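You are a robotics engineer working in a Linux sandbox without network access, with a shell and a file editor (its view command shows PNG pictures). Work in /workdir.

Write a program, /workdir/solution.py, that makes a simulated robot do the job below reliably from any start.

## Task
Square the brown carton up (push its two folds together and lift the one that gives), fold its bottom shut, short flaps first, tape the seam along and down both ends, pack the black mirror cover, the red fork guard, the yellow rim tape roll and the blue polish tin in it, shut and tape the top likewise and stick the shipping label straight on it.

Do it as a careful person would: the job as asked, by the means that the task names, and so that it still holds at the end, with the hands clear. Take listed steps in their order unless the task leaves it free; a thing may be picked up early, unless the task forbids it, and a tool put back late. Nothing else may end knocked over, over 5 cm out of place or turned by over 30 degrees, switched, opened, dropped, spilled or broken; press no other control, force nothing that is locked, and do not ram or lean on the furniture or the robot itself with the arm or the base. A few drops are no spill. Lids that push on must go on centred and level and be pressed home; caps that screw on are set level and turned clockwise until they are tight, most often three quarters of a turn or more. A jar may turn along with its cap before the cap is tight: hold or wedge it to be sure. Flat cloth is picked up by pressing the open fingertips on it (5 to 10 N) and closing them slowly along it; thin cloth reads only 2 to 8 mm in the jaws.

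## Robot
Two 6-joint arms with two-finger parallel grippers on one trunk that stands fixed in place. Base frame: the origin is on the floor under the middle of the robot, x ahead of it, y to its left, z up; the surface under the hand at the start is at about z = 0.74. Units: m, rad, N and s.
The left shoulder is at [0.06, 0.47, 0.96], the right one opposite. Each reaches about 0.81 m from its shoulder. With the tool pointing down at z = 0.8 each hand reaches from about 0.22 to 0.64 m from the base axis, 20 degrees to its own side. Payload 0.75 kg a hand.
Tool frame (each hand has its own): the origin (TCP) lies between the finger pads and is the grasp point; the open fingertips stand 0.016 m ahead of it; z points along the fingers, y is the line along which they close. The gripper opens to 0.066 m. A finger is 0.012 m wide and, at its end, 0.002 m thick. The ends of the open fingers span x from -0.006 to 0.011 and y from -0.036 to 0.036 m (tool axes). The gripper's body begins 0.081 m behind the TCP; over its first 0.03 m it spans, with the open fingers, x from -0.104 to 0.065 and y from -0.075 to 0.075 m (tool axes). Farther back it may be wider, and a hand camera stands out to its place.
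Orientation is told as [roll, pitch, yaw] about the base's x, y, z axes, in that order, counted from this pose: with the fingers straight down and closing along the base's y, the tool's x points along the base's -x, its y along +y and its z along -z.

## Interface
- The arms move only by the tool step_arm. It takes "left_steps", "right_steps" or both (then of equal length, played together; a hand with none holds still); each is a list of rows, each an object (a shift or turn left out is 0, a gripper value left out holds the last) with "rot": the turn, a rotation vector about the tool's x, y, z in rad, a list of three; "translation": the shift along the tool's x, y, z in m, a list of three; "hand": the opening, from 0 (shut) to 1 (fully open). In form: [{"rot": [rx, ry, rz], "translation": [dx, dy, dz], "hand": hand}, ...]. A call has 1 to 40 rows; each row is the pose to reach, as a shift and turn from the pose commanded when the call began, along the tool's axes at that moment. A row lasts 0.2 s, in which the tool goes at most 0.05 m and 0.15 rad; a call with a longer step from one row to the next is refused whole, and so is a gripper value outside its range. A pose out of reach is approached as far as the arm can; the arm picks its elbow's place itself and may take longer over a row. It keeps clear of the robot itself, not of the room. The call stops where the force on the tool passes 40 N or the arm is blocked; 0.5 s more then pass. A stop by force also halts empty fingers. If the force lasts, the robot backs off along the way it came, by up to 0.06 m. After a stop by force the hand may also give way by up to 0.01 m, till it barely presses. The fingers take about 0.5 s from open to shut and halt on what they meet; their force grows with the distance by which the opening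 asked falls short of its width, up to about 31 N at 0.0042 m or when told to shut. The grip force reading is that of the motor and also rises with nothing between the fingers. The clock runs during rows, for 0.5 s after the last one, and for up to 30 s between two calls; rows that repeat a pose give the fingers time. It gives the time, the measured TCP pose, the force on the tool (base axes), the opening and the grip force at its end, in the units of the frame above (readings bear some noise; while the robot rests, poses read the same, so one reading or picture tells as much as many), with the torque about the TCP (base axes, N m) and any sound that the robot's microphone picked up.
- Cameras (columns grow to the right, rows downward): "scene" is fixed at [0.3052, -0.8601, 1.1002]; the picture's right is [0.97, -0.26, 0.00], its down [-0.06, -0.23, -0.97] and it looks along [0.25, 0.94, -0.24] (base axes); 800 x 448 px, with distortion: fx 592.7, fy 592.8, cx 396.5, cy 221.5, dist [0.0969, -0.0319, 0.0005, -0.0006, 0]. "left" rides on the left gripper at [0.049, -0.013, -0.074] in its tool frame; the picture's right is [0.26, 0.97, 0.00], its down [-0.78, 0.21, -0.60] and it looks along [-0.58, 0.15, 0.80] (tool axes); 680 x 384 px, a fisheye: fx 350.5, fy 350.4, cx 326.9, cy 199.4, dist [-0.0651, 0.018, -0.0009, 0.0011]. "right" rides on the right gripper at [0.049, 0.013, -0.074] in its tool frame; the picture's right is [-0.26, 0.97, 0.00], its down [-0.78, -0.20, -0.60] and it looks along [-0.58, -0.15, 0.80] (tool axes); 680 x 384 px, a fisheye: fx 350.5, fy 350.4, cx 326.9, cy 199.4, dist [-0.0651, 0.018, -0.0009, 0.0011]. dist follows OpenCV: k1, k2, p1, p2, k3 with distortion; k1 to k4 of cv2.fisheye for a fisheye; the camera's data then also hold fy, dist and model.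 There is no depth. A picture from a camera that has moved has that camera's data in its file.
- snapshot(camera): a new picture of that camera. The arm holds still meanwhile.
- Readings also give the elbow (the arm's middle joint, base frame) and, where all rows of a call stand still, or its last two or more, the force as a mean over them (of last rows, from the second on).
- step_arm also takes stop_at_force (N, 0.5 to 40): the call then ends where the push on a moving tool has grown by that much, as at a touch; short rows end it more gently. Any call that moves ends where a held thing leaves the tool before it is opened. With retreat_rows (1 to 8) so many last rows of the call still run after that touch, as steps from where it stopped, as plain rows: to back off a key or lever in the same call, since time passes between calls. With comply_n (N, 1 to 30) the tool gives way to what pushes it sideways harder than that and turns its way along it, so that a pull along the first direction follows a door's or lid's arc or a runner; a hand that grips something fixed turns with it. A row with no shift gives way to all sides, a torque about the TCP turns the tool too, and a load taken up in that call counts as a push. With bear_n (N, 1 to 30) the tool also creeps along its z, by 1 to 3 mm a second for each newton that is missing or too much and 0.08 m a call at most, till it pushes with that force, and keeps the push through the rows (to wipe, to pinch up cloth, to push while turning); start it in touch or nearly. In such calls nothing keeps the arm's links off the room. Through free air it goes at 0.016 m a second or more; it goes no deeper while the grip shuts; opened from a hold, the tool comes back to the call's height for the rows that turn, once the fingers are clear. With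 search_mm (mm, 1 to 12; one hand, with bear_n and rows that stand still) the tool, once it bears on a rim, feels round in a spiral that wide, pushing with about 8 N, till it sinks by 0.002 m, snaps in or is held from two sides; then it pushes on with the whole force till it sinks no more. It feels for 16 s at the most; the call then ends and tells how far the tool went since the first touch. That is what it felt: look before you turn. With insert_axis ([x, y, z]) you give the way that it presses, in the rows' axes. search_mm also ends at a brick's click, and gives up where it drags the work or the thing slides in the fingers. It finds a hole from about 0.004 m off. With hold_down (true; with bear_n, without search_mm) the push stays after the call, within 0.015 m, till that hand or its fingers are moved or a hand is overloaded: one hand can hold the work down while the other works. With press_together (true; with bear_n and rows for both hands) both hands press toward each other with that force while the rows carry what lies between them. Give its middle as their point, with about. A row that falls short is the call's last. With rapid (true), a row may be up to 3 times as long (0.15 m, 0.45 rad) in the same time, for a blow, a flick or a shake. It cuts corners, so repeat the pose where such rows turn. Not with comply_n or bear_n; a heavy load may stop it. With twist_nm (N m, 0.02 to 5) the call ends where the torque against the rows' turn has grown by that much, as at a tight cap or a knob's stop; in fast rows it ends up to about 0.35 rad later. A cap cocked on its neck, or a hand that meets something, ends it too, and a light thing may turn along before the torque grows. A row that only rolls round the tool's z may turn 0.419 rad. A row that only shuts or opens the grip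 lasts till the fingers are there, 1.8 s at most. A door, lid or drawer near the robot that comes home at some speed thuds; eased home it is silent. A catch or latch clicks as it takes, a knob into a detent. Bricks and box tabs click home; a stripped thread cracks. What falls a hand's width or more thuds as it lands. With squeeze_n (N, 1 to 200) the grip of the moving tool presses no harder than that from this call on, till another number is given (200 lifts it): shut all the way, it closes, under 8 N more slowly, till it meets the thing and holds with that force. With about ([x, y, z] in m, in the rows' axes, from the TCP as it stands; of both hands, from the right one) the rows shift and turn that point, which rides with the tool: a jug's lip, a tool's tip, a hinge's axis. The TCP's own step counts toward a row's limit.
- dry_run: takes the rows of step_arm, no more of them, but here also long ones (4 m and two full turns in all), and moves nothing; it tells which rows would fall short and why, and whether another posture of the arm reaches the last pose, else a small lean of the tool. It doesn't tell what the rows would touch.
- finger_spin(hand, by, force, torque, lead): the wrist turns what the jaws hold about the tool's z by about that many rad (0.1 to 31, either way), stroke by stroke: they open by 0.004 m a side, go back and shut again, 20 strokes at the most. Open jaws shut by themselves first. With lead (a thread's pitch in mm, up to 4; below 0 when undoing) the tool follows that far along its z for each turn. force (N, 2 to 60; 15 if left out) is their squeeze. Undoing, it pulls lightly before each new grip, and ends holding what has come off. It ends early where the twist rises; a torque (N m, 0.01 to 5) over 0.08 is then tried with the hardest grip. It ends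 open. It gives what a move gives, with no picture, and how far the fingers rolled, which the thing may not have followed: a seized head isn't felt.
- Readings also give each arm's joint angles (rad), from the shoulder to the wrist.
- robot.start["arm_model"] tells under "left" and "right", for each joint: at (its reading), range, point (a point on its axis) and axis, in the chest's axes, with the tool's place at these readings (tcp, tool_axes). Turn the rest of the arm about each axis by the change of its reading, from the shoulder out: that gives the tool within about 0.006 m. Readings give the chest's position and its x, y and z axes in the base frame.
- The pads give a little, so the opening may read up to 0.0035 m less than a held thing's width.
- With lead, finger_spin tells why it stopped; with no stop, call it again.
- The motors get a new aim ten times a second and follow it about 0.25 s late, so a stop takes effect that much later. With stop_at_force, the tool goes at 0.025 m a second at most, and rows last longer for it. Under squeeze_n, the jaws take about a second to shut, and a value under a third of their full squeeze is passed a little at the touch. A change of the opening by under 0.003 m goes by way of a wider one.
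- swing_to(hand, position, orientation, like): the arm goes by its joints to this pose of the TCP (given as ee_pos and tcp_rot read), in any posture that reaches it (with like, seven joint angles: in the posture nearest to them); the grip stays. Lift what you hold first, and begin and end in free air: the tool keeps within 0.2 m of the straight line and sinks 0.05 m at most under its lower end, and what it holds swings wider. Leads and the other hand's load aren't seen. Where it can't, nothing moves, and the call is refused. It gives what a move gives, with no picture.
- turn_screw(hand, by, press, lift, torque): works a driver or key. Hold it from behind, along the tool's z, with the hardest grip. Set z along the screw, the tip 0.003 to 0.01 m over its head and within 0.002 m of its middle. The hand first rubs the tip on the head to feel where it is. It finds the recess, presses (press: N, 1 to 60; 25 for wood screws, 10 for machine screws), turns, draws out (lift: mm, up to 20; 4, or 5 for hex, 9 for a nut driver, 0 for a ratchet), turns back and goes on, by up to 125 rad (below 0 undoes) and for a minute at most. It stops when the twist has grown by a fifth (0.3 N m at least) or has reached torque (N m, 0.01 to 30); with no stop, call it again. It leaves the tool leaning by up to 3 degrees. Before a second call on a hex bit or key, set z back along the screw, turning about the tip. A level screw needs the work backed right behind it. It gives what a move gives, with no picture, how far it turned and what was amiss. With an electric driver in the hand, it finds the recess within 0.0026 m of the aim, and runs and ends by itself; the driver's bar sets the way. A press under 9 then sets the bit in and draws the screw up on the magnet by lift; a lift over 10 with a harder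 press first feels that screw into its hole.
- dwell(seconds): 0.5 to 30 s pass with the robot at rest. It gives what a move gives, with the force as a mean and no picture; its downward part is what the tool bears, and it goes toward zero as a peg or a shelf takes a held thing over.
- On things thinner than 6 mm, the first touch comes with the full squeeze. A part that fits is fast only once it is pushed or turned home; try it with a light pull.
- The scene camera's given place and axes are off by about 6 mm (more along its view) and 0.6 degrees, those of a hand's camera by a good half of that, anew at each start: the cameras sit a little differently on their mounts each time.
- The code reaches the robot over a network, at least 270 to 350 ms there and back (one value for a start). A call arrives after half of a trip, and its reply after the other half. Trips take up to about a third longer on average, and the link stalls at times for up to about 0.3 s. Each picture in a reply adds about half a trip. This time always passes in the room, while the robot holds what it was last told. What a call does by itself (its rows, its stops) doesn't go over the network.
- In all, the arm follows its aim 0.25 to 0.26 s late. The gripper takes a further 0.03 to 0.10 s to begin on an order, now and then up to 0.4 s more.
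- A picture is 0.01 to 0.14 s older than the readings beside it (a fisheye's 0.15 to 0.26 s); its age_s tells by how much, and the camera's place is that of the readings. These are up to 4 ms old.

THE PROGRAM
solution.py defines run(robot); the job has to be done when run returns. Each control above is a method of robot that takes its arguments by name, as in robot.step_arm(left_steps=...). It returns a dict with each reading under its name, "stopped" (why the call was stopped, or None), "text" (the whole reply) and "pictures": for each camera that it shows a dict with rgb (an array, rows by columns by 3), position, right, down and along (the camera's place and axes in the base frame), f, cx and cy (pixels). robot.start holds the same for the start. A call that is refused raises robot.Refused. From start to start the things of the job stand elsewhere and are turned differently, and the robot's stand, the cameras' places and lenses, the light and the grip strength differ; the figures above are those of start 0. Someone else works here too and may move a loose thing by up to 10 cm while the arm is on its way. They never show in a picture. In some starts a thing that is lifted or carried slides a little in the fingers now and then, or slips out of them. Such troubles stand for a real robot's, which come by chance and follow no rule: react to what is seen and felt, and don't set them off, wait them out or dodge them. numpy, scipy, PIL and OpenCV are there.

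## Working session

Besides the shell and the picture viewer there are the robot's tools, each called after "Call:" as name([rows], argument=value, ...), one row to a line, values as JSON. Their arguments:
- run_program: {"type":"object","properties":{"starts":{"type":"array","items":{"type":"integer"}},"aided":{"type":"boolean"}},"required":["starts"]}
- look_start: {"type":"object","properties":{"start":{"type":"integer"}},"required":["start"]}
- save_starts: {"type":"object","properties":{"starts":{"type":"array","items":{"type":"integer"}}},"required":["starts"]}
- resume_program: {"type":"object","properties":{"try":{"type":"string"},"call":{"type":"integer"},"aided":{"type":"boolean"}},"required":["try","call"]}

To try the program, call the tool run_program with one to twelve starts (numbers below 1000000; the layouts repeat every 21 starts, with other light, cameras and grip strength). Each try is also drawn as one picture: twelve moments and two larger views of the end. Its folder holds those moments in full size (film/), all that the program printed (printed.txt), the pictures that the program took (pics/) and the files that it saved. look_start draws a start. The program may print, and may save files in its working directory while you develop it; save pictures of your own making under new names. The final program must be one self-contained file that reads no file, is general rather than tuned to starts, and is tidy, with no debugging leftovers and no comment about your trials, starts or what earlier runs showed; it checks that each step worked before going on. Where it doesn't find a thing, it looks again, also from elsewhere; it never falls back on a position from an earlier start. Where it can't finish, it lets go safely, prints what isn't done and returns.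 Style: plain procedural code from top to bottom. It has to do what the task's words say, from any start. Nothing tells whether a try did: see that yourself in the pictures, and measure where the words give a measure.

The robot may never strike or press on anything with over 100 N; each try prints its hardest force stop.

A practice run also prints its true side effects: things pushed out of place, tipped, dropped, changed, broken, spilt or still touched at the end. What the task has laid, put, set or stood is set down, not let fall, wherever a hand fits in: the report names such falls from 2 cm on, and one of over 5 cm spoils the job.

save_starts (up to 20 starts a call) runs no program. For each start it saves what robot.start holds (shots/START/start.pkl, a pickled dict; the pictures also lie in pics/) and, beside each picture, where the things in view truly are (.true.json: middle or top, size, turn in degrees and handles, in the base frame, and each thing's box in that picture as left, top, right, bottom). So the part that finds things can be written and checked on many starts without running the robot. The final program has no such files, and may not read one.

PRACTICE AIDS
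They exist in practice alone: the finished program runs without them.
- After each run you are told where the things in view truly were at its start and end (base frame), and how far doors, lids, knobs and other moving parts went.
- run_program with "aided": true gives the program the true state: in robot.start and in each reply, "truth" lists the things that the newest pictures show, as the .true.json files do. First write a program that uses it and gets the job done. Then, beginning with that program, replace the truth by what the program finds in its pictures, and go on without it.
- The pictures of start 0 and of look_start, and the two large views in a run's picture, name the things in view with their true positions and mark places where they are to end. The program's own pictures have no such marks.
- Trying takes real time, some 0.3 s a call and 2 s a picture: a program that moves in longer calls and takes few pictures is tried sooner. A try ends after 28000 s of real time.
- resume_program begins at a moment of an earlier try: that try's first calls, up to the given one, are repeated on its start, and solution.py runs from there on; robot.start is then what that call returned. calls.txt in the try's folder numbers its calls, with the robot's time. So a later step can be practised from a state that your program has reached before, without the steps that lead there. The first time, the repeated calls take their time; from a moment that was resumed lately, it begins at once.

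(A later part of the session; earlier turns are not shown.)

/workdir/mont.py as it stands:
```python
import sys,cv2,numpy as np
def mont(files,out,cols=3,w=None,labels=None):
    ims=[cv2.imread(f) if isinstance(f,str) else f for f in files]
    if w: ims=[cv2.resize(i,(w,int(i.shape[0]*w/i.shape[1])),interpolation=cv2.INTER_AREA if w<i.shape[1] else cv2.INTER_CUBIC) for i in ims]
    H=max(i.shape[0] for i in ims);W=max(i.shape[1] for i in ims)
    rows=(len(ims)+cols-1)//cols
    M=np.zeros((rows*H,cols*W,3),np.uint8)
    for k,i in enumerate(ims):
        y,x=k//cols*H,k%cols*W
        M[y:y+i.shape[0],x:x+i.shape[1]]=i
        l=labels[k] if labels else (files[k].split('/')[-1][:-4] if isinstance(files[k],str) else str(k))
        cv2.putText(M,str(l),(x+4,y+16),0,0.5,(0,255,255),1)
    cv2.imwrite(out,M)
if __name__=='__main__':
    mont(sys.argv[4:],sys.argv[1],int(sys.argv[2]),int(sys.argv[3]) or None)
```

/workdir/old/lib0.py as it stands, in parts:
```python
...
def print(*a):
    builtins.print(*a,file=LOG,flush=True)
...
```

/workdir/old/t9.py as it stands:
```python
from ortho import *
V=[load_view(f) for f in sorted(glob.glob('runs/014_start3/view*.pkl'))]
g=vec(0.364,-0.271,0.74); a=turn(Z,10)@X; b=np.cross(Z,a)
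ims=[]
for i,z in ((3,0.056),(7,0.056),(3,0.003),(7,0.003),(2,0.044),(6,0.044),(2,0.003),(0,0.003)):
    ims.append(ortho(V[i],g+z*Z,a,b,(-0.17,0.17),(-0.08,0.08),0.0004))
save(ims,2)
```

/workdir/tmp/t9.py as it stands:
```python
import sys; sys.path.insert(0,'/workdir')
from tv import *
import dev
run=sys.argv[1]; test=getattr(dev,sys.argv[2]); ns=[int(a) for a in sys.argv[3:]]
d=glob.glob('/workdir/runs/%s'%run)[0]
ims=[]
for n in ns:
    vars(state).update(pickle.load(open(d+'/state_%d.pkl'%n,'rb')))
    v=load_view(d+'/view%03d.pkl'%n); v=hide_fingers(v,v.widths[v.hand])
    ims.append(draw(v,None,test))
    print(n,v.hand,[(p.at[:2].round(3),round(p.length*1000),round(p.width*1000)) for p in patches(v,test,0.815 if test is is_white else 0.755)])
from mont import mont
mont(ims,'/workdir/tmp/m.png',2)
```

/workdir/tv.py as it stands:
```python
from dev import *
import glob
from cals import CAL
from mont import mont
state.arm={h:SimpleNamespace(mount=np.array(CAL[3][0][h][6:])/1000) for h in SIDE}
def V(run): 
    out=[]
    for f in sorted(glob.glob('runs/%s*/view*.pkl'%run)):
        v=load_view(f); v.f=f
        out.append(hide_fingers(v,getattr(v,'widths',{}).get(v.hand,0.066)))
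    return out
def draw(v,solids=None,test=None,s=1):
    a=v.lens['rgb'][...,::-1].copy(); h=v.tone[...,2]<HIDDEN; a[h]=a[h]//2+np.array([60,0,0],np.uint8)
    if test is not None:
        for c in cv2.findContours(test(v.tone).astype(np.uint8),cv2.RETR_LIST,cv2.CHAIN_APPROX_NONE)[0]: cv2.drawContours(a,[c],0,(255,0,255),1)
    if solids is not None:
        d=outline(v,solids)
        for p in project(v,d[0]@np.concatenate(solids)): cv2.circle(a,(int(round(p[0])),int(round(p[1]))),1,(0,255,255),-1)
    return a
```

Call:
run_program(starts=[1,9,10,2,18,14,7,8], aided=true)

```text
start 1: the program ran to its end; ended at 1040 s after 427 calls; force stops 0; side effects: none; picture: runs/064_start1/film.png
truly, at the start (base frame, m): black mirror cover middle [0.333, 0.345, 0.755], turned 83.0 degrees; brown carton inside top [0.409, 0.143, 0.818], turned -109.0 degrees; red fork guard middle [0.458, 0.377, 0.753], turned 172.0 degrees; yellow rim tape roll middle [0.692, 0.37, 0.75], turned -98.0 degrees; blue polish tin middle [0.594, 0.303, 0.754], turned 123.0 degrees; shipping label middle [0.673, -0.232, 0.815], turned -113.0 degrees; brown carton back bottom flap middle [0.319, 0.015, 0.751], turned to 0.0 degrees (shut 90.0, open 0.0); brown carton back wall middle [0.404, -0.013, 0.751], turned to 178.0 degrees (shut 90.0, open 0.0); brown carton right bottom flap middle [0.314, -0.015, 0.744], turned to -0.0 degrees (shut 90.0, open 0.0); brown carton right wall middle [0.394, -0.042, 0.744], turned to 2.0 degrees (shut 90.0, open 0.0); brown carton back top flap middle [0.488, -0.042, 0.751], turned to 0.0 degrees (shut 90.0, open 0.0); brown carton right top flap middle [0.475, -0.069, 0.744], turned to -0.0 degrees (shut 90.0, open 0.0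); brown carton front bottom flap middle [0.367, 0.157, 0.742], turned to 0.0 degrees (shut 90.0, open 0.0); brown carton left bottom flap middle [0.38, 0.184, 0.748], turned to 0.0 degrees (shut 90.0, open 0.0); brown carton left wall middle [0.461, 0.157, 0.748], turned to 2.0 degrees (shut 90.0, open 0.0); brown carton front top flap middle [0.536, 0.1, 0.742], turned to 0.0 degrees (shut 90.0, open 0.0)
truly, at the end (base frame, m): brown carton middle [0.395, 0.036, 0.792], turned -23.0 degrees; shipping label middle [0.349, -0.064, 0.845], turned -115.0 degrees; red tape gun middle [0.436, -0.36, 0.769], turned 4.0 degrees; red tail lens middle [0.283, -0.665, 0.752], turned -90.0 degrees; red lamp lead middle [0.375, -0.708, 0.761]; brown carton back wall middle [0.337, -0.106, 0.792], turned to 91.3 degrees (shut 90.0, open 0.0); brown carton back top flap middle [0.352, -0.071, 0.843], turned to 90.3 degrees (shut 90.0, open 0.0); lead board middle [0.467, -0.692, 0.749], turned -90.0 degrees; brown carton right top flap middle [0.429, -0.063, 0.839], turned to 90.0 degrees (shut 90.0, open 0.0); orange indicator lens middle [0.283, -0.765, 0.754], turned -90.0 degrees
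truly, parts that move: brown carton back bottom flap turns from 90 (shut) to 0 (open) degrees: 0 at the start, -68.1 to 90.3 on the way, 90 at the end; brown carton back wall turns from 90 (shut) to 0 (open) degrees: 178 at the start, 45.2 to 178 on the way, 91.3 at the end; brown carton right bottom flap turns from 90 (shut) to 0 (open) degrees: -0 at the start, -0 to 141.7 on the way, 89.7 at the end; brown carton right wall turns from 90 (shut) to 0 (open) degrees: 2 at the start, 2 to 134.8 on the way, 88.7 at the end; brown carton back top flap turns from 90 (shut) to 0 (open) degrees: 0 at the start, -68.1 to 90.3 on the way, 90.3 at the end; brown carton right top flap turns from 90 (shut) to 0 (open) degrees: -0 at the start, -0 to 147.8 on the way, 90 at the end; brown carton front bottom flap turns from 90 (shut) to 0 (open) degrees: 0 at the start, -68.1 to 90.3 on the way, 90 at the end; brown carton left bottom flap turns from 90 (shut) to 0 (open) degrees: 0 at the start, 0 to 146.8 on the way, 89.7 at the end

start 9: the program ran to its end; ended at 606 s after 278 calls; force stops 0; side effects: none; picture: runs/064_start9/film.png
truly, at the start (base frame, m): black mirror cover middle [0.297, 0.239, 0.755], turned 155.0 degrees; brown carton inside top [0.44, 0.128, 0.818], turned -102.0 degrees; red fork guard middle [0.406, 0.431, 0.753], turned -61.0 degrees; yellow rim tape roll middle [0.465, 0.293, 0.75], turned 30.0 degrees; blue polish tin middle [0.556, 0.283, 0.754], turned 104.0 degrees; shipping label middle [0.621, -0.235, 0.815], turned -85.0 degrees; brown carton left bottom flap middle [0.406, 0.165, 0.748], turned to 0.0 degrees (shut 90.0, open 0.0); brown carton back bottom flap middle [0.366, -0.01, 0.751], turned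 to 0.0 degrees (shut 90.0, open 0.0); brown carton front bottom flap middle [0.396, 0.137, 0.742], turned to 0.0 degrees (shut 90.0, open 0.0); brown carton left wall middle [0.489, 0.148, 0.748], turned to 2.0 degrees (shut 90.0, open 0.0); brown carton back wall middle [0.453, -0.028, 0.751], turned to 178.0 degrees (shut 90.0, open 0.0); brown carton left top flap middle [0.573, 0.13, 0.748], turned to 0.0 degrees (shut 90.0, open 0.0); brown carton back top flap middle [0.54, -0.047, 0.751], turned to 0.0 degrees (shut 90.0, open 0.0); red tape gun middle [0.382, -0.307, 0.769], turned 25.0 degrees; brown carton front top flap middle [0.57, 0.1, 0.742], turned to 0.0 degrees (shut 90.0, open 0.0)
truly, at the end (base frame, m): brown carton middle [0.386, 0.051, 0.792], turned -23.0 degrees; black mirror cover middle [0.31, -0.019, 0.762], turned 65.0 degrees; brown carton inside top [0.356, -0.02, 0.748], turned -23.0 degrees; red fork guard middle [0.406, 0.431, 0.753], turned -61.0 degrees; yellow rim tape roll middle [0.405, 0.303, 0.75], turned 26.0 degrees; blue polish tin middle [0.556, 0.283, 0.754], turned 104.0 degrees; shipping label middle [0.621, -0.235, 0.815], turned -85.0 degrees; red tape gun middle [0.398, -0.308, 0.769], turned 16.0 degrees; brown carton back top flap middle [0.324, -0.114, 0.873], turned to -37.2 degrees (shut 90.0, open 0.0); red tail lamp middle [0.391, -0.654, 0.76], turned -90.0 degrees; red tail lens middle [0.233, -0.665, 0.752], turned -90.0 degrees; brown carton front top flap middle [0.395, 0.073, 0.873], turned to -37.4 degrees (shut 90.0, open 0.0); red lamp lead middle [0.325, -0.708, 0.761]; brown carton back wall middle [0.333, -0.093, 0.792], turned to 92.5 degrees (shut 90.0, open 0.0); lead board middle [0.417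, -0.692, 0.749], turned -90.0 degrees; brown carton right top flap middle [0.458, -0.062, 0.877], turned to -0.0 degrees (shut 90.0, open 0.0)
truly, parts that move: brown carton left bottom flap turns from 90 (shut) to 0 (open) degrees: 0 at the start, 0 to 148.6 on the way, 89.9 at the end; brown carton back bottom flap turns from 90 (shut) to 0 (open) degrees: 0 at the start, -68.5 to 90.3 on the way, 90 at the end; brown carton front bottom flap turns from 90 (shut) to 0 (open) degrees: 0 at the start, -69.2 to 90.3 on the way, 90.2 at the end; brown carton left wall turns from 90 (shut) to 0 (open) degrees: 2 at the start, 2 to 135 on the way, 87.5 at the end; brown carton back wall turns from 90 (shut) to 0 (open) degrees: 178 at the start, 45 to 178 on the way, 92.5 at the end; brown carton left top flap turns from 90 (shut) to 0 (open) degrees: 0 at the start, 0 to 0 on the way, 0 at the end; brown carton back top flap turns from 90 (shut) to 0 (open) degrees: 0 at the start, -68.7 to 0.7 on the way, -37.2 at the end; brown carton front top flap turns from 90 (shut) to 0 (open) degrees: 0 at the start, -69 to 1.9 on the way, -37.4 at the end
Stopped: the fork guard was not found. Not done: packing, folding the top, taping the top, labelling.

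start 10: the program ran to its end; ended at 664 s after 313 calls; force stops 0; side effects: none; picture: runs/064_start10/film.png
truly, at the start (base frame, m): brown carton middle [0.28, 0.09, 0.742], turned -92.0 degrees; black mirror cover middle [0.605, 0.302, 0.755], turned 92.0 degrees; brown carton inside top [0.236, 0.091, 0.818], turned -92.0 degrees; red fork guard middle [0.392, 0.352, 0.753], turned 111.0 degrees; yellow rim tape roll middle [0.509, 0.228, 0.75], turned 40.0 degrees; blue polish tin middle [0.557, 0.44, 0.754], turned -116.0 degrees; shipping label middle [0.561, -0.272, 0.815], turned -87.0 degrees; brown carton left top flap middle [0.366, 0.118, 0.748], turned to 0.0 degrees (shut 90.0, open 0.0); brown carton left wall middle [0.281, 0.12, 0.748], turned to 2.0 degrees (shut 90.0, open 0.0); brown carton back wall middle [0.276, -0.06, 0.751], turned to 178.0 degrees (shut 90.0, open 0.0); brown carton back top flap middle [0.364, -0.063, 0.751], turned to 0.0 degrees (shut 90.0, open 0.0); brown carton front top flap middle [0.369, 0.087, 0.742], turned to 0.0 degrees (shut 90.0, open 0.0); brown carton back bottom flap middle [0.187, -0.057, 0.751], turned to 0.0 degrees (shut 90.0, open 0.0); brown carton left bottom flap middle [0.196, 0.123, 0.748], turned to 0.0 degrees (shut 90.0, open 0.0); brown carton front bottom flap middle [0.191, 0.093, 0.742], turned to 0.0 degrees (shut 90.0, open 0.0); red tape gun middle [0.356, -0.287, 0.769], turned 7.0 degrees
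truly, at the end (base frame, m): brown carton middle [0.385, 0.051, 0.792], turned -22.0 degrees; black mirror cover middle [0.308, -0.016, 0.762], turned 68.0 degrees; brown carton inside top [0.355, -0.02, 0.748], turned -22.0 degrees; red fork guard middle [0.392, 0.352, 0.753], turned 111.0 degrees; yellow rim tape roll middle [0.509, 0.228, 0.75], turned 40.0 degrees; blue polish tin middle [0.557, 0.44, 0.754], turned -116.0 degrees; shipping label middle [0.561, -0.272, 0.815], turned -87.0 degrees; red tape gun middle [0.357, -0.288, 0.769], turned 5.0 degrees; brown carton back top flap middle [0.323, -0.115, 0.873], turned to -37.2 degrees (shut 90.0, open 0.0); red tail lamp middle [0.391, -0.654, 0.76], turned -90.0 degrees; red tail lens middle [0.233, -0.665, 0.752], turned -90.0 degrees; brown carton front top flap middle [0.394, 0.073, 0.873], turned to -37.9 degrees (shut 90.0, open 0.0); red lamp lead middle [0.325, -0.708, 0.761]; lead board middle [0.417, -0.692, 0.749], turned -90.0 degrees; brown carton back wall middle [0.332, -0.093, 0.792], turned to 92.6 degrees (shut 90.0, open 0.0); label feeder middle [0.587, -0.27, 0.777], turned -87.0 degrees
truly, parts that move: brown carton left top flap turns from 90 (shut) to 0 (open) degrees: 0 at the start, 0 to 0.1 on the way, 0.1 at the end; brown carton left wall turns from 90 (shut) to 0 (open) degrees: 2 at the start, 2 to 134.6 on the way, 87.4 at the end; brown carton back wall turns from 90 (shut) to 0 (open) degrees: 178 at the start, 45.4 to 178 on the way, 92.6 at the end; brown carton back top flap turns from 90 (shut) to 0 (open) degrees: 0 at the start, -68.6 to 0.4 on the way, -37.2 at the end; brown carton front top flap turns from 90 (shut) to 0 (open) degrees: 0 at the start, -69.7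 to 2.3 on the way, -37.9 at the end; brown carton back bottom flap turns from 90 (shut) to 0 (open) degrees: 0 at the start, -68.5 to 90.3 on the way, 90 at the end; brown carton left bottom flap turns from 90 (shut) to 0 (open) degrees: 0 at the start, -0.4 to 148.8 on the way, 89.9 at the end; brown carton front bottom flap turns from 90 (shut) to 0 (open) degrees: 0 at the start, -69 to 90.3 on the way, 90.2 at the end
Stopped: the fork guard was not found. Not done: packing, folding the top, taping the top, labelling.

start 2: the program ran to its end; ended at 1035 s after 413 calls; force stops 0; side effects: none; picture: runs/064_start2/film.png
truly, at the start (base frame, m): brown carton middle [0.448, 0.077, 0.742], turned -78.0 degrees; black mirror cover middle [0.278, 0.262, 0.755], turned -98.0 degrees; brown carton inside top [0.404, 0.068, 0.818], turned -78.0 degrees; red fork guard middle [0.436, 0.275, 0.753], turned 139.0 degrees; yellow rim tape roll middle [0.631, 0.225, 0.75], turned 159.0 degrees; blue polish tin middle [0.566, 0.493, 0.754], turned -73.0 degrees; shipping label middle [0.68, -0.219, 0.815], turned -107.0 degrees; brown carton back bottom flap middle [0.391, -0.088, 0.751], turned to 0.0 degrees (shut 90.0, open 0.0); brown carton front bottom flap middle [0.361, 0.059, 0.742], turned to 0.0 degrees (shut 90.0, open 0.0); brown carton left bottom flap middle [0.359, 0.089, 0.748], turned to 0.0 degrees (shut 90.0, open 0.0); brown carton right bottom flap middle [0.4, -0.116, 0.744], turned to -0.0 degrees (shut 90.0, open 0.0); brown carton back wall middle [0.478, -0.07, 0.751], turned to 178.0 degrees (shut 90.0, open 0.0); brown carton left wall middle [0.442, 0.106, 0.748], turned to 2.0 degrees (shut 90.0, open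 0.0); brown carton right wall middle [0.484, -0.1, 0.744], turned to 2.0 degrees (shut 90.0, open 0.0); brown carton left top flap middle [0.525, 0.123, 0.748], turned to 0.0 degrees (shut 90.0, open 0.0); brown carton back top flap middle [0.565, -0.052, 0.751], turned to 0.0 degrees (shut 90.0, open 0.0)
truly, at the end (base frame, m): brown carton middle [0.399, 0.044, 0.792], turned -24.0 degrees; shipping label middle [0.354, -0.058, 0.845], turned -116.0 degrees; red tape gun middle [0.428, -0.295, 0.769], turned 5.0 degrees; red tail lens middle [0.283, -0.665, 0.752], turned -90.0 degrees; red tail lamp middle [0.441, -0.654, 0.76], turned -90.0 degrees; brown carton back wall middle [0.34, -0.098, 0.792], turned to 91.3 degrees (shut 90.0, open 0.0); red lamp lead middle [0.375, -0.708, 0.761]; brown carton back top flap middle [0.355, -0.063, 0.843], turned to 90.3 degrees (shut 90.0, open 0.0); lead board middle [0.467, -0.692, 0.749], turned -90.0 degrees; brown carton right top flap middle [0.432, -0.055, 0.839], turned to 90.0 degrees (shut 90.0, open 0.0); orange indicator lens middle [0.283, -0.765, 0.754], turned -90.0 degrees
truly, parts that move: brown carton back bottom flap turns from 90 (shut) to 0 (open) degrees: 0 at the start, -68.8 to 90.3 on the way, 90 at the end; brown carton front bottom flap turns from 90 (shut) to 0 (open) degrees: 0 at the start, -68.8 to 90.3 on the way, 90 at the end; brown carton left bottom flap turns from 90 (shut) to 0 (open) degrees: 0 at the start, 0 to 147.9 on the way, 89.7 at the end; brown carton right bottom flap turns from 90 (shut) to 0 (open) degrees: -0 at the start, -0 to 141.2 on the way, 89.7 at the end; brown carton back wall turns from 90 (shut) to 0 (open) degrees: 178 at the start, 45 to 178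 on the way, 91.3 at the end; brown carton left wall turns from 90 (shut) to 0 (open) degrees: 2 at the start, 2 to 135 on the way, 88.7 at the end; brown carton right wall turns from 90 (shut) to 0 (open) degrees: 2 at the start, 2 to 135 on the way, 88.7 at the end; brown carton left top flap turns from 90 (shut) to 0 (open) degrees: 0 at the start, 0 to 140.3 on the way, 90 at the end

start 18: the program ran to its end; ended at 395 s after 182 calls; force stops 0; side effects: ct gun is still touched; picture: runs/064_start18/film.png
truly, at the start (base frame, m): brown carton middle [0.399, 0.101, 0.742], turned -116.0 degrees; black mirror cover middle [0.441, 0.306, 0.755], turned -25.0 degrees; brown carton inside top [0.359, 0.12, 0.818], turned -116.0 degrees; red fork guard middle [0.445, 0.477, 0.753], turned 87.0 degrees; yellow rim tape roll middle [0.654, 0.16, 0.75], turned -158.0 degrees; blue polish tin middle [0.608, 0.375, 0.754], turned 42.0 degrees; shipping label middle [0.677, -0.231, 0.815], turned -101.0 degrees; brown carton back bottom flap middle [0.254, 0.005, 0.751], turned to 0.0 degrees (shut 90.0, open 0.0); brown carton back wall middle [0.334, -0.034, 0.751], turned to 178.0 degrees (shut 90.0, open 0.0); brown carton back top flap middle [0.414, -0.073, 0.751], turned to 0.0 degrees (shut 90.0, open 0.0); brown carton front bottom flap middle [0.319, 0.139, 0.742], turned to 0.0 degrees (shut 90.0, open 0.0); brown carton left bottom flap middle [0.336, 0.165, 0.748], turned to 0.0 degrees (shut 90.0, open 0.0); brown carton left wall middle [0.412, 0.128, 0.748], turned to 2.0 degrees (shut 90.0, open 0.0); brown carton front top flap middle [0.479, 0.062, 0.742], turned to 0.0 degrees (shut 90.0, open 0.0); brown carton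 left top flap middle [0.489, 0.09, 0.748], turned to 0.0 degrees (shut 90.0, open 0.0); red tape gun middle [0.422, -0.297, 0.769], turned 1.0 degrees
truly, at the end (base frame, m): brown carton middle [0.402, 0.043, 0.866], turned 155.0 degrees; black mirror cover middle [0.441, 0.306, 0.755], turned -25.0 degrees; brown carton inside top [0.37, -0.026, 0.911], turned 155.0 degrees; red fork guard middle [0.445, 0.477, 0.753], turned 87.0 degrees; yellow rim tape roll middle [0.654, 0.16, 0.75], turned -158.0 degrees; blue polish tin middle [0.608, 0.375, 0.754], turned 42.0 degrees; shipping label middle [0.677, -0.231, 0.815], turned -101.0 degrees; red tape gun middle [0.33, -0.276, 0.795], turned 9.0 degrees; brown carton back bottom flap middle [0.344, -0.066, 0.94], turned to 53.2 degrees (shut 90.0, open 0.0); brown carton back wall middle [0.332, -0.093, 0.866], turned to 92.5 degrees (shut 90.0, open 0.0); red tail lens middle [0.283, -0.665, 0.752], turned -90.0 degrees; red tail lamp middle [0.441, -0.654, 0.76], turned -90.0 degrees; red lamp lead middle [0.374, -0.708, 0.761]; brown carton left bottom flap middle [0.43, -0.053, 0.914], turned to 88.9 degrees (shut 90.0, open 0.0); brown carton back top flap middle [0.332, -0.093, 0.778], turned to 0.1 degrees (shut 90.0, open 0.0); brown carton left wall middle [0.464, -0.07, 0.866], turned to 87.5 degrees (shut 90.0, open 0.0)
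truly, parts that move: brown carton back bottom flap turns from 90 (shut) to 0 (open) degrees: 0 at the start, -68.7 to 90.3 on the way, 53.2 at the end; brown carton back wall turns from 90 (shut) to 0 (open) degrees: 178 at the start, 48.3 to 178 on the way, 92.5 at the end; brown carton back top flap turns from 90 (shut) to 0 (open) degrees: 0 at the start, -0.9 to 0.5 on the way, 0.1 at the end; brown carton front bottom flap turns from 90 (shut) to 0 (open) degrees: 0 at the start, -69.3 to 90.3 on the way, 53.3 at the end; brown carton left bottom flap turns from 90 (shut) to 0 (open) degrees: 0 at the start, 0 to 146.6 on the way, 88.9 at the end; brown carton left wall turns from 90 (shut) to 0 (open) degrees: 2 at the start, 2 to 131.7 on the way, 87.5 at the end; brown carton front top flap turns from 90 (shut) to 0 (open) degrees: 0 at the start, 0 to 1.8 on the way, 0.9 at the end; brown carton left top flap turns from 90 (shut) to 0 (open) degrees: 0 at the start, 0 to 0 on the way, 0 at the end
Stopped: the tape gun was not found. Not done: taping the bottom, packing, folding the top, taping the top, labelling.

start 14: the program ran to its end; ended at 1114 s after 456 calls; force stops 0; side effects: none; picture: runs/064_start14/film.png
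truly, at the start (base frame, m): brown carton middle [0.359, 0.102, 0.742], turned -61.0 degrees; black mirror cover middle [0.424, 0.331, 0.755], turned 56.0 degrees; brown carton inside top [0.32, 0.08, 0.818], turned -61.0 degrees; red fork guard middle [0.428, 0.484, 0.753], turned 35.0 degrees; yellow rim tape roll middle [0.587, 0.147, 0.75], turned -64.0 degrees; blue polish tin middle [0.561, 0.501, 0.754], turned 130.0 degrees; shipping label middle [0.655, -0.244, 0.815], turned -125.0 degrees; brown carton back bottom flap middle [0.354, -0.073, 0.751], turned to 0.0 degrees (shut 90.0, open 0.0); brown carton back wall middle [0.432, -0.029, 0.751], turned to 178.0 degrees (shut 90.0, open 0.0); brown carton right bottom flap middle [0.372, -0.097, 0.744], turned to -0.0 degrees (shut 90.0, open 0.0); brown carton front bottom flap middle [0.281, 0.058, 0.742], turned to 0.0 degrees (shut 90.0, open 0.0); brown carton left bottom flap middle [0.27, 0.086, 0.748], turned to 0.0 degrees (shut 90.0, open 0.0); brown carton right wall middle [0.446, -0.056, 0.744], turned to 2.0 degrees (shut 90.0, open 0.0); brown carton left wall middle [0.344, 0.128, 0.748], turned to 2.0 degrees (shut 90.0, open 0.0); brown carton back top flap middle [0.509, 0.014, 0.751], turned to 0.0 degrees (shut 90.0, open 0.0); brown carton right top flap middle [0.52, -0.014, 0.744], turned to -0.0 degrees (shut 90.0, open 0.0)
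truly, at the end (base frame, m): brown carton middle [0.388, 0.037, 0.792], turned -23.0 degrees; shipping label middle [0.345, -0.064, 0.845], turned -113.0 degrees; red tape gun middle [0.422, -0.347, 0.769], turned -1.0 degrees; red tail lens middle [0.283, -0.665, 0.752], turned -90.0 degrees; brown carton back wall middle [0.333, -0.106, 0.792], turned to 91.6 degrees (shut 90.0, open 0.0); red lamp lead middle [0.374, -0.708, 0.761]; brown carton back top flap middle [0.348, -0.071, 0.843], turned to 90.3 degrees (shut 90.0, open 0.0); lead board middle [0.467, -0.692, 0.749], turned -90.0 degrees; brown carton right top flap middle [0.424, -0.062, 0.839], turned to 90.6 degrees (shut 90.0, open 0.0); orange indicator lens middle [0.283, -0.765, 0.754], turned -90.0 degrees
truly, parts that move: brown carton back bottom flap turns from 90 (shut) to 0 (open) degrees: 0 at the start, -67.6 to 90.3 on the way, 90 at the end; brown carton back wall turns from 90 (shut) to 0 (open) degrees: 178 at the start, 45 to 178 on the way, 91.6 at the end; brown carton right bottom flap turns from 90 (shut) to 0 (open) degrees: -0 at the start, -0 to 142.1 on the way, 89.7 at the end; brown carton front bottom flap turns from 90 (shut) to 0 (open) degrees: 0 at the start, -68.5 to 90.3 on the way, 90 at the end; brown carton left bottom flap turns from 90 (shut) to 0 (open) degrees: 0 at the start, 0 to 147.8 on the way, 89.7 at the end; brown carton right wall turns from 90 (shut) to 0 (open) degrees: 2 at the start, 2 to 135 on the way, 88.4 at the end; brown carton left wall turns from 90 (shut) to 0 (open) degrees: 2 at the start, 2 to 135 on the way, 88.4 at the end; brown carton back top flap turns from 90 (shut) to 0 (open) degrees: 0 at the start, -68 to 90.3 on the way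, 90.3 at the end

start 7: the program ran to its end; ended at 999 s after 420 calls; force stops 0; side effects: none; picture: runs/064_start7/film.png
truly, at the start (base frame, m): brown carton middle [0.384, 0.068, 0.742], turned -93.0 degrees; black mirror cover middle [0.372, 0.258, 0.755], turned -28.0 degrees; brown carton inside top [0.34, 0.07, 0.818], turned -93.0 degrees; red fork guard middle [0.601, 0.461, 0.753], turned -139.0 degrees; yellow rim tape roll middle [0.288, 0.433, 0.75], turned 161.0 degrees; blue polish tin middle [0.515, 0.294, 0.754], turned -144.0 degrees; shipping label middle [0.617, -0.238, 0.815], turned -116.0 degrees; brown carton back bottom flap middle [0.287, -0.077, 0.751], turned to 0.0 degrees (shut 90.0, open 0.0); brown carton front bottom flap middle [0.296, 0.073, 0.742], turned to 0.0 degrees (shut 90.0, open 0.0); brown carton back wall middle [0.376, -0.082, 0.751], turned to 178.0 degrees (shut 90.0, open 0.0); brown carton right bottom flap middle [0.289, -0.107, 0.744], turned to -0.0 degrees (shut 90.0, open 0.0); brown carton left bottom flap middle [0.301, 0.103, 0.748], turned to 0.0 degrees (shut 90.0, open 0.0); brown carton right wall middle [0.374, -0.112, 0.744], turned to 2.0 degrees (shut 90.0, open 0.0); brown carton left wall middle [0.386, 0.098, 0.748], turned to 2.0 degrees (shut 90.0, open 0.0); brown carton back top flap middle [0.464, -0.087, 0.751], turned to 0.0 degrees (shut 90.0, open 0.0); brown carton right top flap middle [0.459, -0.117, 0.744], turned to -0.0 degrees (shut 90.0, open 0.0)
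truly, at the end (base frame, m): brown carton middle [0.393, 0.064, 0.792], turned -21.0 degrees; shipping label middle [0.352, -0.039, 0.845], turned -112.0 degrees; red tape gun middle [0.409, -0.337, 0.769], turned 9.0 degrees; red tail lens middle [0.283, -0.665, 0.752], turned -90.0 degrees; red tail lamp middle [0.441, -0.654, 0.76], turned -90.0 degrees; red lamp lead middle [0.374, -0.708, 0.761]; brown carton back wall middle [0.341, -0.081, 0.792], turned to 91.6 degrees (shut 90.0, open 0.0); brown carton back top flap middle [0.355, -0.045, 0.843], turned to 90.3 degrees (shut 90.0, open 0.0); lead board middle [0.467, -0.692, 0.749], turned -90.0 degrees; brown carton front top flap middle [0.379, 0.028, 0.843], turned to 90.3 degrees (shut 90.0, open 0.0); orange indicator lens middle [0.283, -0.765, 0.754], turned -90.0 degrees; brown carton left top flap middle [0.303, 0.017, 0.839], turned to 90.0 degrees (shut 90.0, open 0.0)
truly, parts that move: brown carton back bottom flap turns from 90 (shut) to 0 (open) degrees: 0 at the start, -67.8 to 90.3 on the way, 90 at the end; brown carton front bottom flap turns from 90 (shut) to 0 (open) degrees: 0 at the start, -68.3 to 90.3 on the way, 90 at the end; brown carton back wall turns from 90 (shut) to 0 (open) degrees: 178 at the start, 45 to 178 on the way, 91.6 at the end; brown carton right bottom flap turns from 90 (shut) to 0 (open) degrees: -0 at the start, -0 to 141.4 on the way, 89.7 at the end; brown carton left bottom flap turns from 90 (shut) to 0 (open) degrees: 0 at the start, 0 to 148.1 on the way, 89.7 at the end; brown carton right wall turns from 90 (shut) to 0 (open) degrees: 2 at the start, 2 to 135 on the way, 88.4 at the end; brown carton left wall turns from 90 (shut) to 0 (open) degrees: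 2 at the start, 2 to 135 on the way, 88.4 at the end; brown carton back top flap turns from 90 (shut) to 0 (open) degrees: 0 at the start, -68.5 to 90.3 on the way, 90.3 at the end

start 8: the program ran to its end; ended at 1053 s after 455 calls; force stops 0; side effects: none; picture: runs/064_start8/film.png
truly, at the start (base frame, m): black mirror cover middle [0.343, 0.343, 0.755], turned -13.0 degrees; brown carton inside top [0.453, 0.077, 0.818], turned -123.0 degrees; red fork guard middle [0.377, 0.476, 0.753], turned -70.0 degrees; yellow rim tape roll middle [0.591, 0.287, 0.75], turned -38.0 degrees; blue polish tin middle [0.482, 0.354, 0.754], turned 43.0 degrees; shipping label middle [0.673, -0.221, 0.815], turned -116.0 degrees; brown carton back bottom flap middle [0.334, -0.024, 0.751], turned to 0.0 degrees (shut 90.0, open 0.0); brown carton right bottom flap middle [0.321, -0.051, 0.744], turned to -0.0 degrees (shut 90.0, open 0.0); brown carton back wall middle [0.408, -0.072, 0.751], turned to 178.0 degrees (shut 90.0, open 0.0); brown carton right wall middle [0.392, -0.098, 0.744], turned to 2.0 degrees (shut 90.0, open 0.0); brown carton front bottom flap middle [0.416, 0.102, 0.742], turned to 0.0 degrees (shut 90.0, open 0.0); brown carton left bottom flap middle [0.435, 0.125, 0.748], turned to 0.0 degrees (shut 90.0, open 0.0); brown carton back top flap middle [0.483, -0.121, 0.751], turned to 0.0 degrees (shut 90.0, open 0.0); brown carton right top flap middle [0.463, -0.144, 0.744], turned to -0.0 degrees (shut 90.0, open 0.0); brown carton left wall middle [0.507, 0.078, 0.748], turned to 2.0 degrees (shut 90.0, open 0.0); brown carton front top flap middle [0.564, 0.005, 0.742], turned to 0.0 degrees (shut 90.0, open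 0.0)
truly, at the end (base frame, m): brown carton middle [0.39, 0.032, 0.792], turned -23.0 degrees; shipping label middle [0.345, -0.068, 0.845], turned -113.0 degrees; red tape gun middle [0.438, -0.338, 0.769], turned -7.0 degrees; red tail lens middle [0.283, -0.665, 0.752], turned -90.0 degrees; brown carton back wall middle [0.333, -0.111, 0.792], turned to 91.2 degrees (shut 90.0, open 0.0); brown carton back top flap middle [0.348, -0.076, 0.843], turned to 90.3 degrees (shut 90.0, open 0.0); red lamp lead middle [0.374, -0.708, 0.761]; brown carton right top flap middle [0.425, -0.067, 0.839], turned to 90.0 degrees (shut 90.0, open 0.0); lead board middle [0.467, -0.692, 0.749], turned -90.0 degrees; brown carton right wall middle [0.46, -0.081, 0.792], turned to 88.8 degrees (shut 90.0, open 0.0); orange indicator lens middle [0.283, -0.765, 0.754], turned -90.0 degrees
truly, parts that move: brown carton back bottom flap turns from 90 (shut) to 0 (open) degrees: 0 at the start, -66.6 to 90.3 on the way, 90 at the end; brown carton right bottom flap turns from 90 (shut) to 0 (open) degrees: -0 at the start, -0 to 140.6 on the way, 89.7 at the end; brown carton back wall turns from 90 (shut) to 0 (open) degrees: 178 at the start, 45 to 178 on the way, 91.2 at the end; brown carton right wall turns from 90 (shut) to 0 (open) degrees: 2 at the start, 2 to 135 on the way, 88.8 at the end; brown carton front bottom flap turns from 90 (shut) to 0 (open) degrees: 0 at the start, -67.7 to 90.3 on the way, 90 at the end; brown carton left bottom flap turns from 90 (shut) to 0 (open) degrees: 0 at the start, 0 to 147.1 on the way, 89.7 at the end; brown carton back top flap turns from 90 (shut) to 0 (open) degrees: 0 at the start, -67.6 to 90.3 on the way, 90.3 at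 the end; brown carton right top flap turns from 90 (shut) to 0 (open) degrees: -0 at the start, -0 to 145.7 on the way, 90 at the end
```

```bash
cd /workdir; ./sm 064 200 12; ls runs/064_start9 | grep view | tail -11 | tr '\n' ' ';  ./fl 064_start18 135 182 200 | grep -v agreement
```

```text
== /workdir/runs/064_start1 427 calls
== /workdir/runs/064_start10 313 calls
  < #46 push_folds = False 
  < #64 push_folds = False 
Stopped: the fork guard was not found. Not done: packing, folding the top, taping the top, labelling.
== /workdir/runs/064_start14 456 calls
    < #364 shows_tape = False 
  < #364 is_taped = False 
== /workdir/runs/064_start18 182 calls
   !! #152 ['stopped in row 4 (right hand): the held thing left the tool; the commanded pose is now the measured one']
      ~ #152 False R e[0 0 0] F[-1  0  0]
Stopped: the tape gun was not found. Not done: taping the bottom, packing, folding the top, taping the top, labelling.
== /workdir/runs/064_start2 413 calls
== /workdir/runs/064_start7 420 calls
== /workdir/runs/064_start8 455 calls
== /workdir/runs/064_start9 278 calls
Stopped: the fork guard was not found. Not done: packing, folding the top, taping the top, labelling.
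view244.pkl view247.pkl view250.pkl view253.pkl view256.pkl view259.pkl view262.pkl view265.pkl view268.pkl view271.pkl view274.pkl  < #138 find_standing = box([ 0.364 -0.025] a155.0 sk-2.2 fl[87 88 51 50]) | BBF 53, BTF 0, BW 92, carton [0.402 0.043 0.866] y155.0 t90, FBF 53, LBF 88, LW 87, RBF 88, RTF 0, RW 87
< #138 fold_flaps = box([ 0.364 -0.025] a155.0 sk-2.2 fl[87 88 51 50])
> #138 t0 tape_seam
 > #138 t0 take_gun
 < #144 seek = gun([ 0.421 -0.296] a0.3) | cover [0.441 0.306 0.755] y-25.0 t0, tin [0.608 0.375 0.754] y42.0 t0, guard [0.445 0.477 0.753] y87.0 t0, gun [ 0.422 -0.297 0.769] y1.0 t0, label [ 0.677 -
 < #147 still_there = True
 #150 roller d-179 n-218 z-114 el41.8 tilt51.2 box[ 0.37 -0.027]/155
 !! #152 ['stopped in row 4 (right hand): the held thing left the tool; the commanded pose is now the measured one']
 ~ #152 False R e[0 0 0] F[-1 0 0]
> #176 t0 let_go
< #182 let_go = None
```

```bash
cd /workdir && python3 tmp/t9.py 064_start9 is_red 244 247 250 253; cp tmp/m.png tmp/m1.png;  ls runs/064_start18 | grep view | tail -9 | tr '\n' ' '; python3 tmp/t9.py 064_start18 is_red 156 159 162 165; python3 mont.py tmp/m2.png 1 1360 tmp/m1.png tmp/m.png
```

```text
244 left []
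247 left [(array([0.408, 0.429]), 130, 40)]
250 left []
253 left []
view144.pkl view147.pkl view156.pkl view159.pkl view162.pkl view165.pkl view168.pkl view171.pkl view176.pkl 156 right [(array([ 0.44, -0.63]), 35, 12), (array([ 0.281, -0.269]), 33, 5)]
159 right [(array([ 0.438, -0.629]), 33, 13), (array([ 0.294, -0.275]), 34, 6), (array([ 0.28 , -0.661]), 87, 35)]
162 right [(array([ 0.282, -0.268]), 64, 41), (array([ 0.282, -0.663]), 83, 37), (array([ 0.184, -0.288]), 35, 26)]
165 right [(array([ 0.44 , -0.627]), 34, 7), (array([ 0.279, -0.663]), 82, 38)]
```

View /workdir/tmp/m1.png

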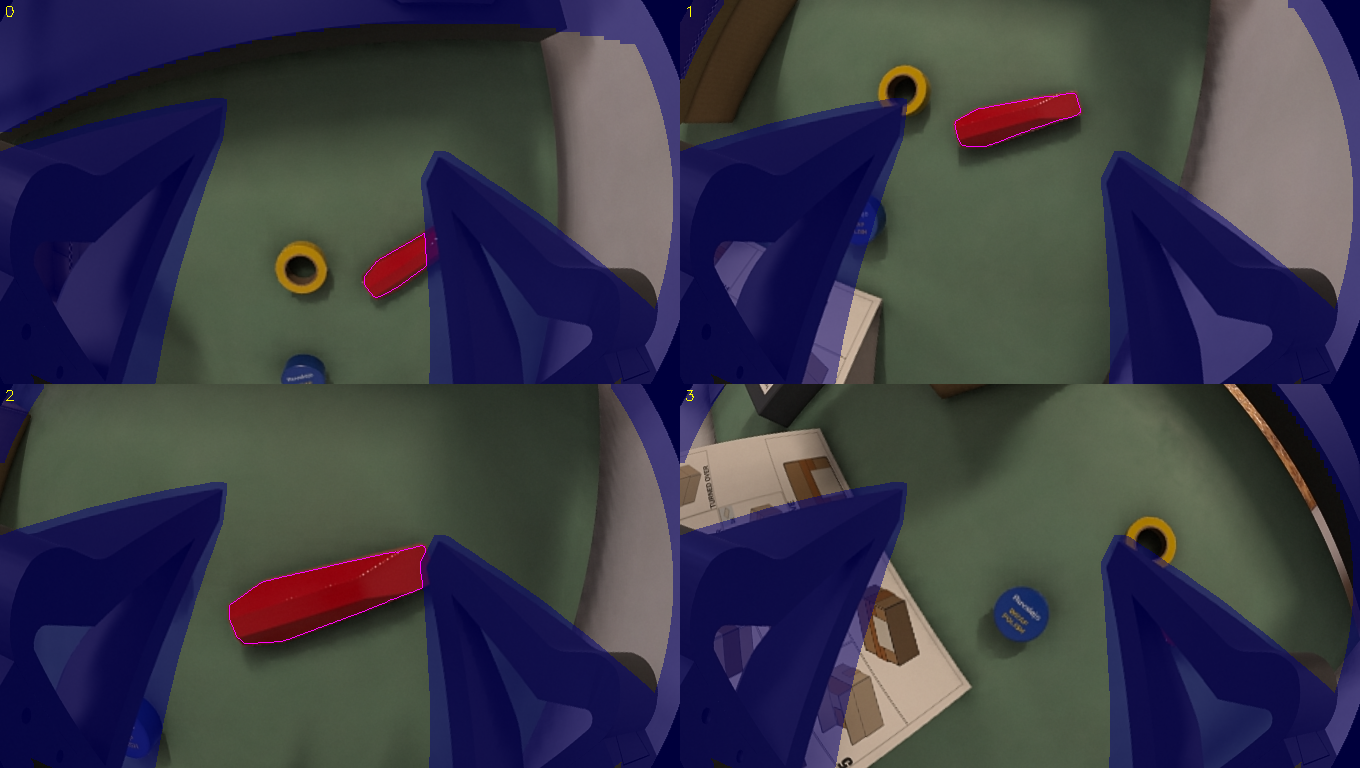

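View /workdir/tmp/m.png

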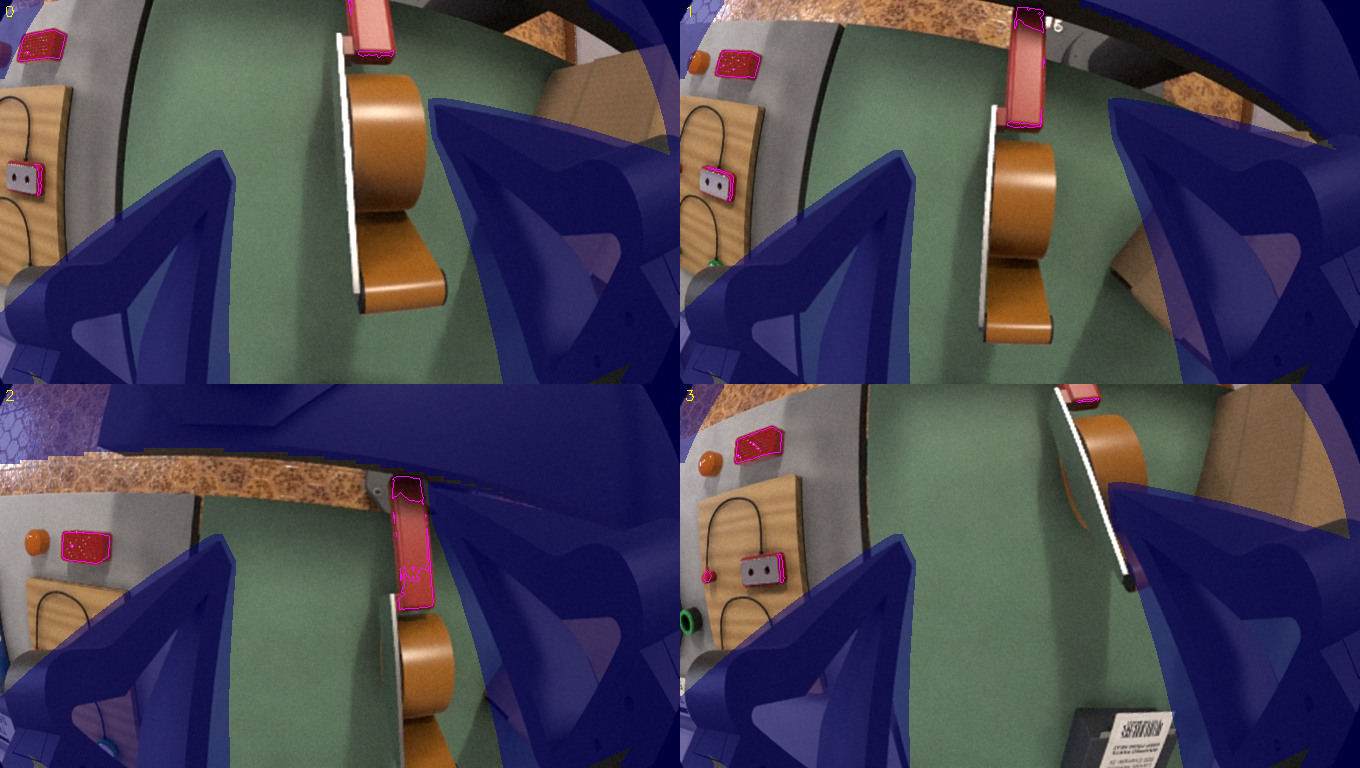

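```bash
cd /workdir && python3 - <<'P'
import pickle,glob
for n in (147,156,159,162,176):
    v=pickle.load(open('runs/064_start18/view%03d.pkl'%n,'rb'))
    print(n,[ {k:t[k] for k in t if k not in('box','name')} for t in v['truth'] if 'gun' in t['name']], v['widths'], v['hands']['right'][0].round(3))
P
sed -n '148,156p;176,182p' runs/064_start18/calls.txt; ls runs/064_start18/film
```

```text
147 [{'centre': [0.422, -0.297, 0.769], 'size': [0.307, 0.125, 0.058], 'yaw': 1.0, 'tilt': 0, 'foot_top_z': [0.74, 0.798], 'handles': [[0.328, -0.316, 0.769]]}] {'left': 0.066, 'right': 0.0659} [ 0.384 -0.315  0.833]
156 [{'centre': [0.33, -0.276, 0.795], 'size': [0.307, 0.125, 0.058], 'yaw': 10.0, 'tilt': 90, 'foot_top_z': [0.7, 0.89], 'handles': [[0.237, -0.292, 0.791]]}] {'left': 0.066, 'right': 0.066} [ 0.384 -0.312  0.974]
159 [{'centre': [0.33, -0.276, 0.795], 'size': [0.307, 0.125, 0.058], 'yaw': 10.0, 'tilt': 90, 'foot_top_z': [0.7, 0.89], 'handles': [[0.237, -0.292, 0.791]]}] {'left': 0.066, 'right': 0.066} [ 0.333 -0.297  1.022]
162 [{'centre': [0.331, -0.276, 0.795], 'size': [0.307, 0.125, 0.058], 'yaw': 10.0, 'tilt': 90, 'foot_top_z': [0.7, 0.89], 'handles': [[0.237, -0.292, 0.791]]}] {'left': 0.066, 'right': 0.066} [ 0.25  -0.381  1.024]
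176 [] {'left': 0.066, 'right': 0.066} [0.352 0.059 1.027]
148 344.7 s step_arm
149 348.7 s step_arm
150 352.8 s step_arm
151 353.8 s step_arm
152 356.2 s step_arm
153 357.6 s step_arm
154 360.4 s swing_to
155 361.8 s step_arm
156 362.1 s snapshot
176 386.0 s snapshot
177 387.1 s step_arm
178 388.1 s step_arm
179 389.6 s step_arm
180 391.4 s swing_to
181 392.6 s step_arm
182 395.2 s swing_to
00_0s.png
01_19s.png
02_40s.png
03_67s.png
04_89s.png
05_107s.png
06_141s.png
07_170s.png
08_208s.png
09_287s.png
10_353s.png
11_395s.png
```

```bash
cd /workdir && ./fl 064_start10 36 90 170 | grep -v "agreement"; ./fl 064_start14 330 366 170 | grep -v "agreement"; python3 tmp/t9.py 064_start14 is_tape 361 364
```

```text
 < #40 fit_lying = [ 0.283 0.016 89.524 1.623] | BTF 0, BW 178, carton [0.28 0.09 0.742] y-92.0 t0, LBF 0, LTF 0, LW 2, RBF 0, RTF 0, RW 2
 ~ #45 True L e[ -6 -12 4] F[ 1 -1 2] R e[-6 11 1] F[-2 -1 0]
 < #45 give = 0.024
 < #46 push_folds = False
 < #53 fit_lying = [ 0.31 -0.002 87.681 1.458] | BBF 0, BTF 0, BW 178, carton [0.309 0.072 0.742] y-93.0 t0, FBF 0, LBF 0, LTF 0, LW 2, RBF 0
 < #53 find_lying = [ 0.31 -0.002 87.681 2. ] | BBF 0, BTF 0, BW 178, carton [0.309 0.072 0.742] y-93.0 t0, FBF 0, LBF 0, LTF 0, LW 2, RBF 0
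 < #58 fit_lying = [ 0.308 -0.003 87.266 2.343] | BW 178, carton [0.309 0.072 0.742] y-93.0 t0, FBF 0, LBF 0, LTF 0, LW 2, RBF 0, RTF 0, RW 2
 ~ #63 True L e[ -6 -11 4] F[ 0 -1 2] R e[-2 10 2] F[-1 0 -4]
 < #63 give = 0.022
 < #64 push_folds = False
 < #71 fit_lying = [ 0.311 -0.015 87.387 2.088] | BBF 0, BTF 0, BW 178, carton [0.311 0.059 0.742] y-93.0 t0, FBF 0, LBF 0, LW 2, RBF 0, RW 2
 < #71 find_lying = [ 0.311 -0.015 87.387 2. ] | BBF 0, BTF 0, BW 178, carton [0.311 0.059 0.742] y-93.0 t0, FBF 0, LBF 0, LW 2, RBF 0, RW 2
 < #76 fit_lying = [ 0.309 -0.017 87.556 2.301] | BBF 0, BW 178, carton [0.311 0.059 0.742] y-93.0 t0, LBF 0, LTF 0, LW 2, RBF 0, RTF 0, RW 2
 < #81 give = -0.002
 < #81 push_folds = True
#82 corner_pose[(87.3874260856169), 40, 0, 55, 7] L e[-3 -5 0] F[ 4 1 -3] w50 R e[0 5 2] F[ 0 -3 3] w50 | BBF 1, BW 126, carton [0.312, 0.048, 0.78] y-93 t22, FBF 0, LBF 
#83 corner_pose[(90.0), 90, 90, 20, 5] L e[-4 -5 -2] F[-5 4 1] w50 R e[-6 3 -3] F[-4 -4 2] w50 | BBF 1, BW 83, carton [0.288, 0.058, 0.894] y-128 t90, FBF 0, LBF 0, LTF 0
#84 corner_pose[(90.0), 102, 90, 20, 4] L e[-2 -4 0] F[-3 5 4] w50 R e[-5 3 0] F[-3 -4 2] w50 | BBF 1, BW 71, carton [0.284, 0.051, 0.866] y-132 t90, FBF 0, LBF 0, LTF 0,
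#85 corner_pose[(90.0), 55, 90, 20, 0] L e[-1 1 -3] F[ 4 -2 -4] w50 R e[-1 -1 -3] F[ 4 2 -4] w50 | BBF 1, BW 109, carton [0.303, 0.076, 0.866] y-118 t90, FBF 0, LBF 0, LT
 < #86 stand_up = True
 #333 roller d-38 n6 z47 el42.4 tilt-0.3 box[ 0.36 -0.033]/157
 held [-40.8 -17.5 -15.4] rot [-0. -1.4 0. ] {'centre': [0.528, -0.096, 1.038], 'yaw': -15.0, 'tilt': 91}
 #335 roller d-38 n-0 z36 el41.8 tilt0.6 box[ 0.36 -0.033]/157
 held [-41.1 -17.5 -15.1] rot [-0. -1.2 0. ] {'centre': [0.526, -0.101, 1.026], 'yaw': -28.0, 'tilt': 89}
 #337 roller d-39 n-2 z36 el42.4 tilt1.1 box[ 0.36 -0.033]/157
 #338 roller d-35 n0 z-43 el42.3 tilt0.8 box[ 0.36 -0.033]/157
 #339 roller d11 n-0 z14 el42.2 tilt1.1 box[ 0.359 -0.033]/157
 #340 roller d70 n0 z12 el42.2 tilt0.6 box[ 0.359 -0.033]/157
 #344 roller d204 n-1 z13 el43.0 tilt-0.1 box[ 0.359 -0.033]/157
 #345 roller d237 n2 z-14 el42.4 tilt-0.1 box[ 0.359 -0.033]/157
 #346 roller d225 n-2 z-49 el43.3 tilt0.7 box[ 0.359 -0.033]/157
 !! #347 ['heard: snap, rip, snap']
 #347 roller d229 n-2 z-52 el42.8 tilt-0.0 box[ 0.359 -0.033]/157
 #348 roller d266 n-5 z36 el42.8 tilt1.8 box[ 0.359 -0.033]/157
 #350 roller d269 n-202 z78 el42.0 tilt0.2 box[ 0.359 -0.033]/157
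 < #350 lay_tape = None
 #351 roller d-219 n-279 z-42 el42.3 tilt62.3 box[ 0.359 -0.033]/157
 < #356 return_gun = None
 < #361 find_standing = box([ 0.364 -0.032] a157.6 sk1.8 fl[87 89 84 84]) | BBF 90, BTF 90, BW 91, carton [0.389 0.038 0.792] y-23.0 t90, FTF 90, LBF 89, LTF 90, LW 88, R
 < #364 shows_tape = True
 < #364 shows_tape = False
 < #364 is_taped = False
 > #364 t0 take_gun
361 right [(array([0.4  , 0.046]), 294, 67), (array([ 0.183, -0.04 ]), 25, 10), (array([ 0.499, -0.345]), 190, 117)]
364 left [(array([ 0.482, -0.38 ]), 219, 118), (array([0.208, 0.026]), 32, 17)]
```

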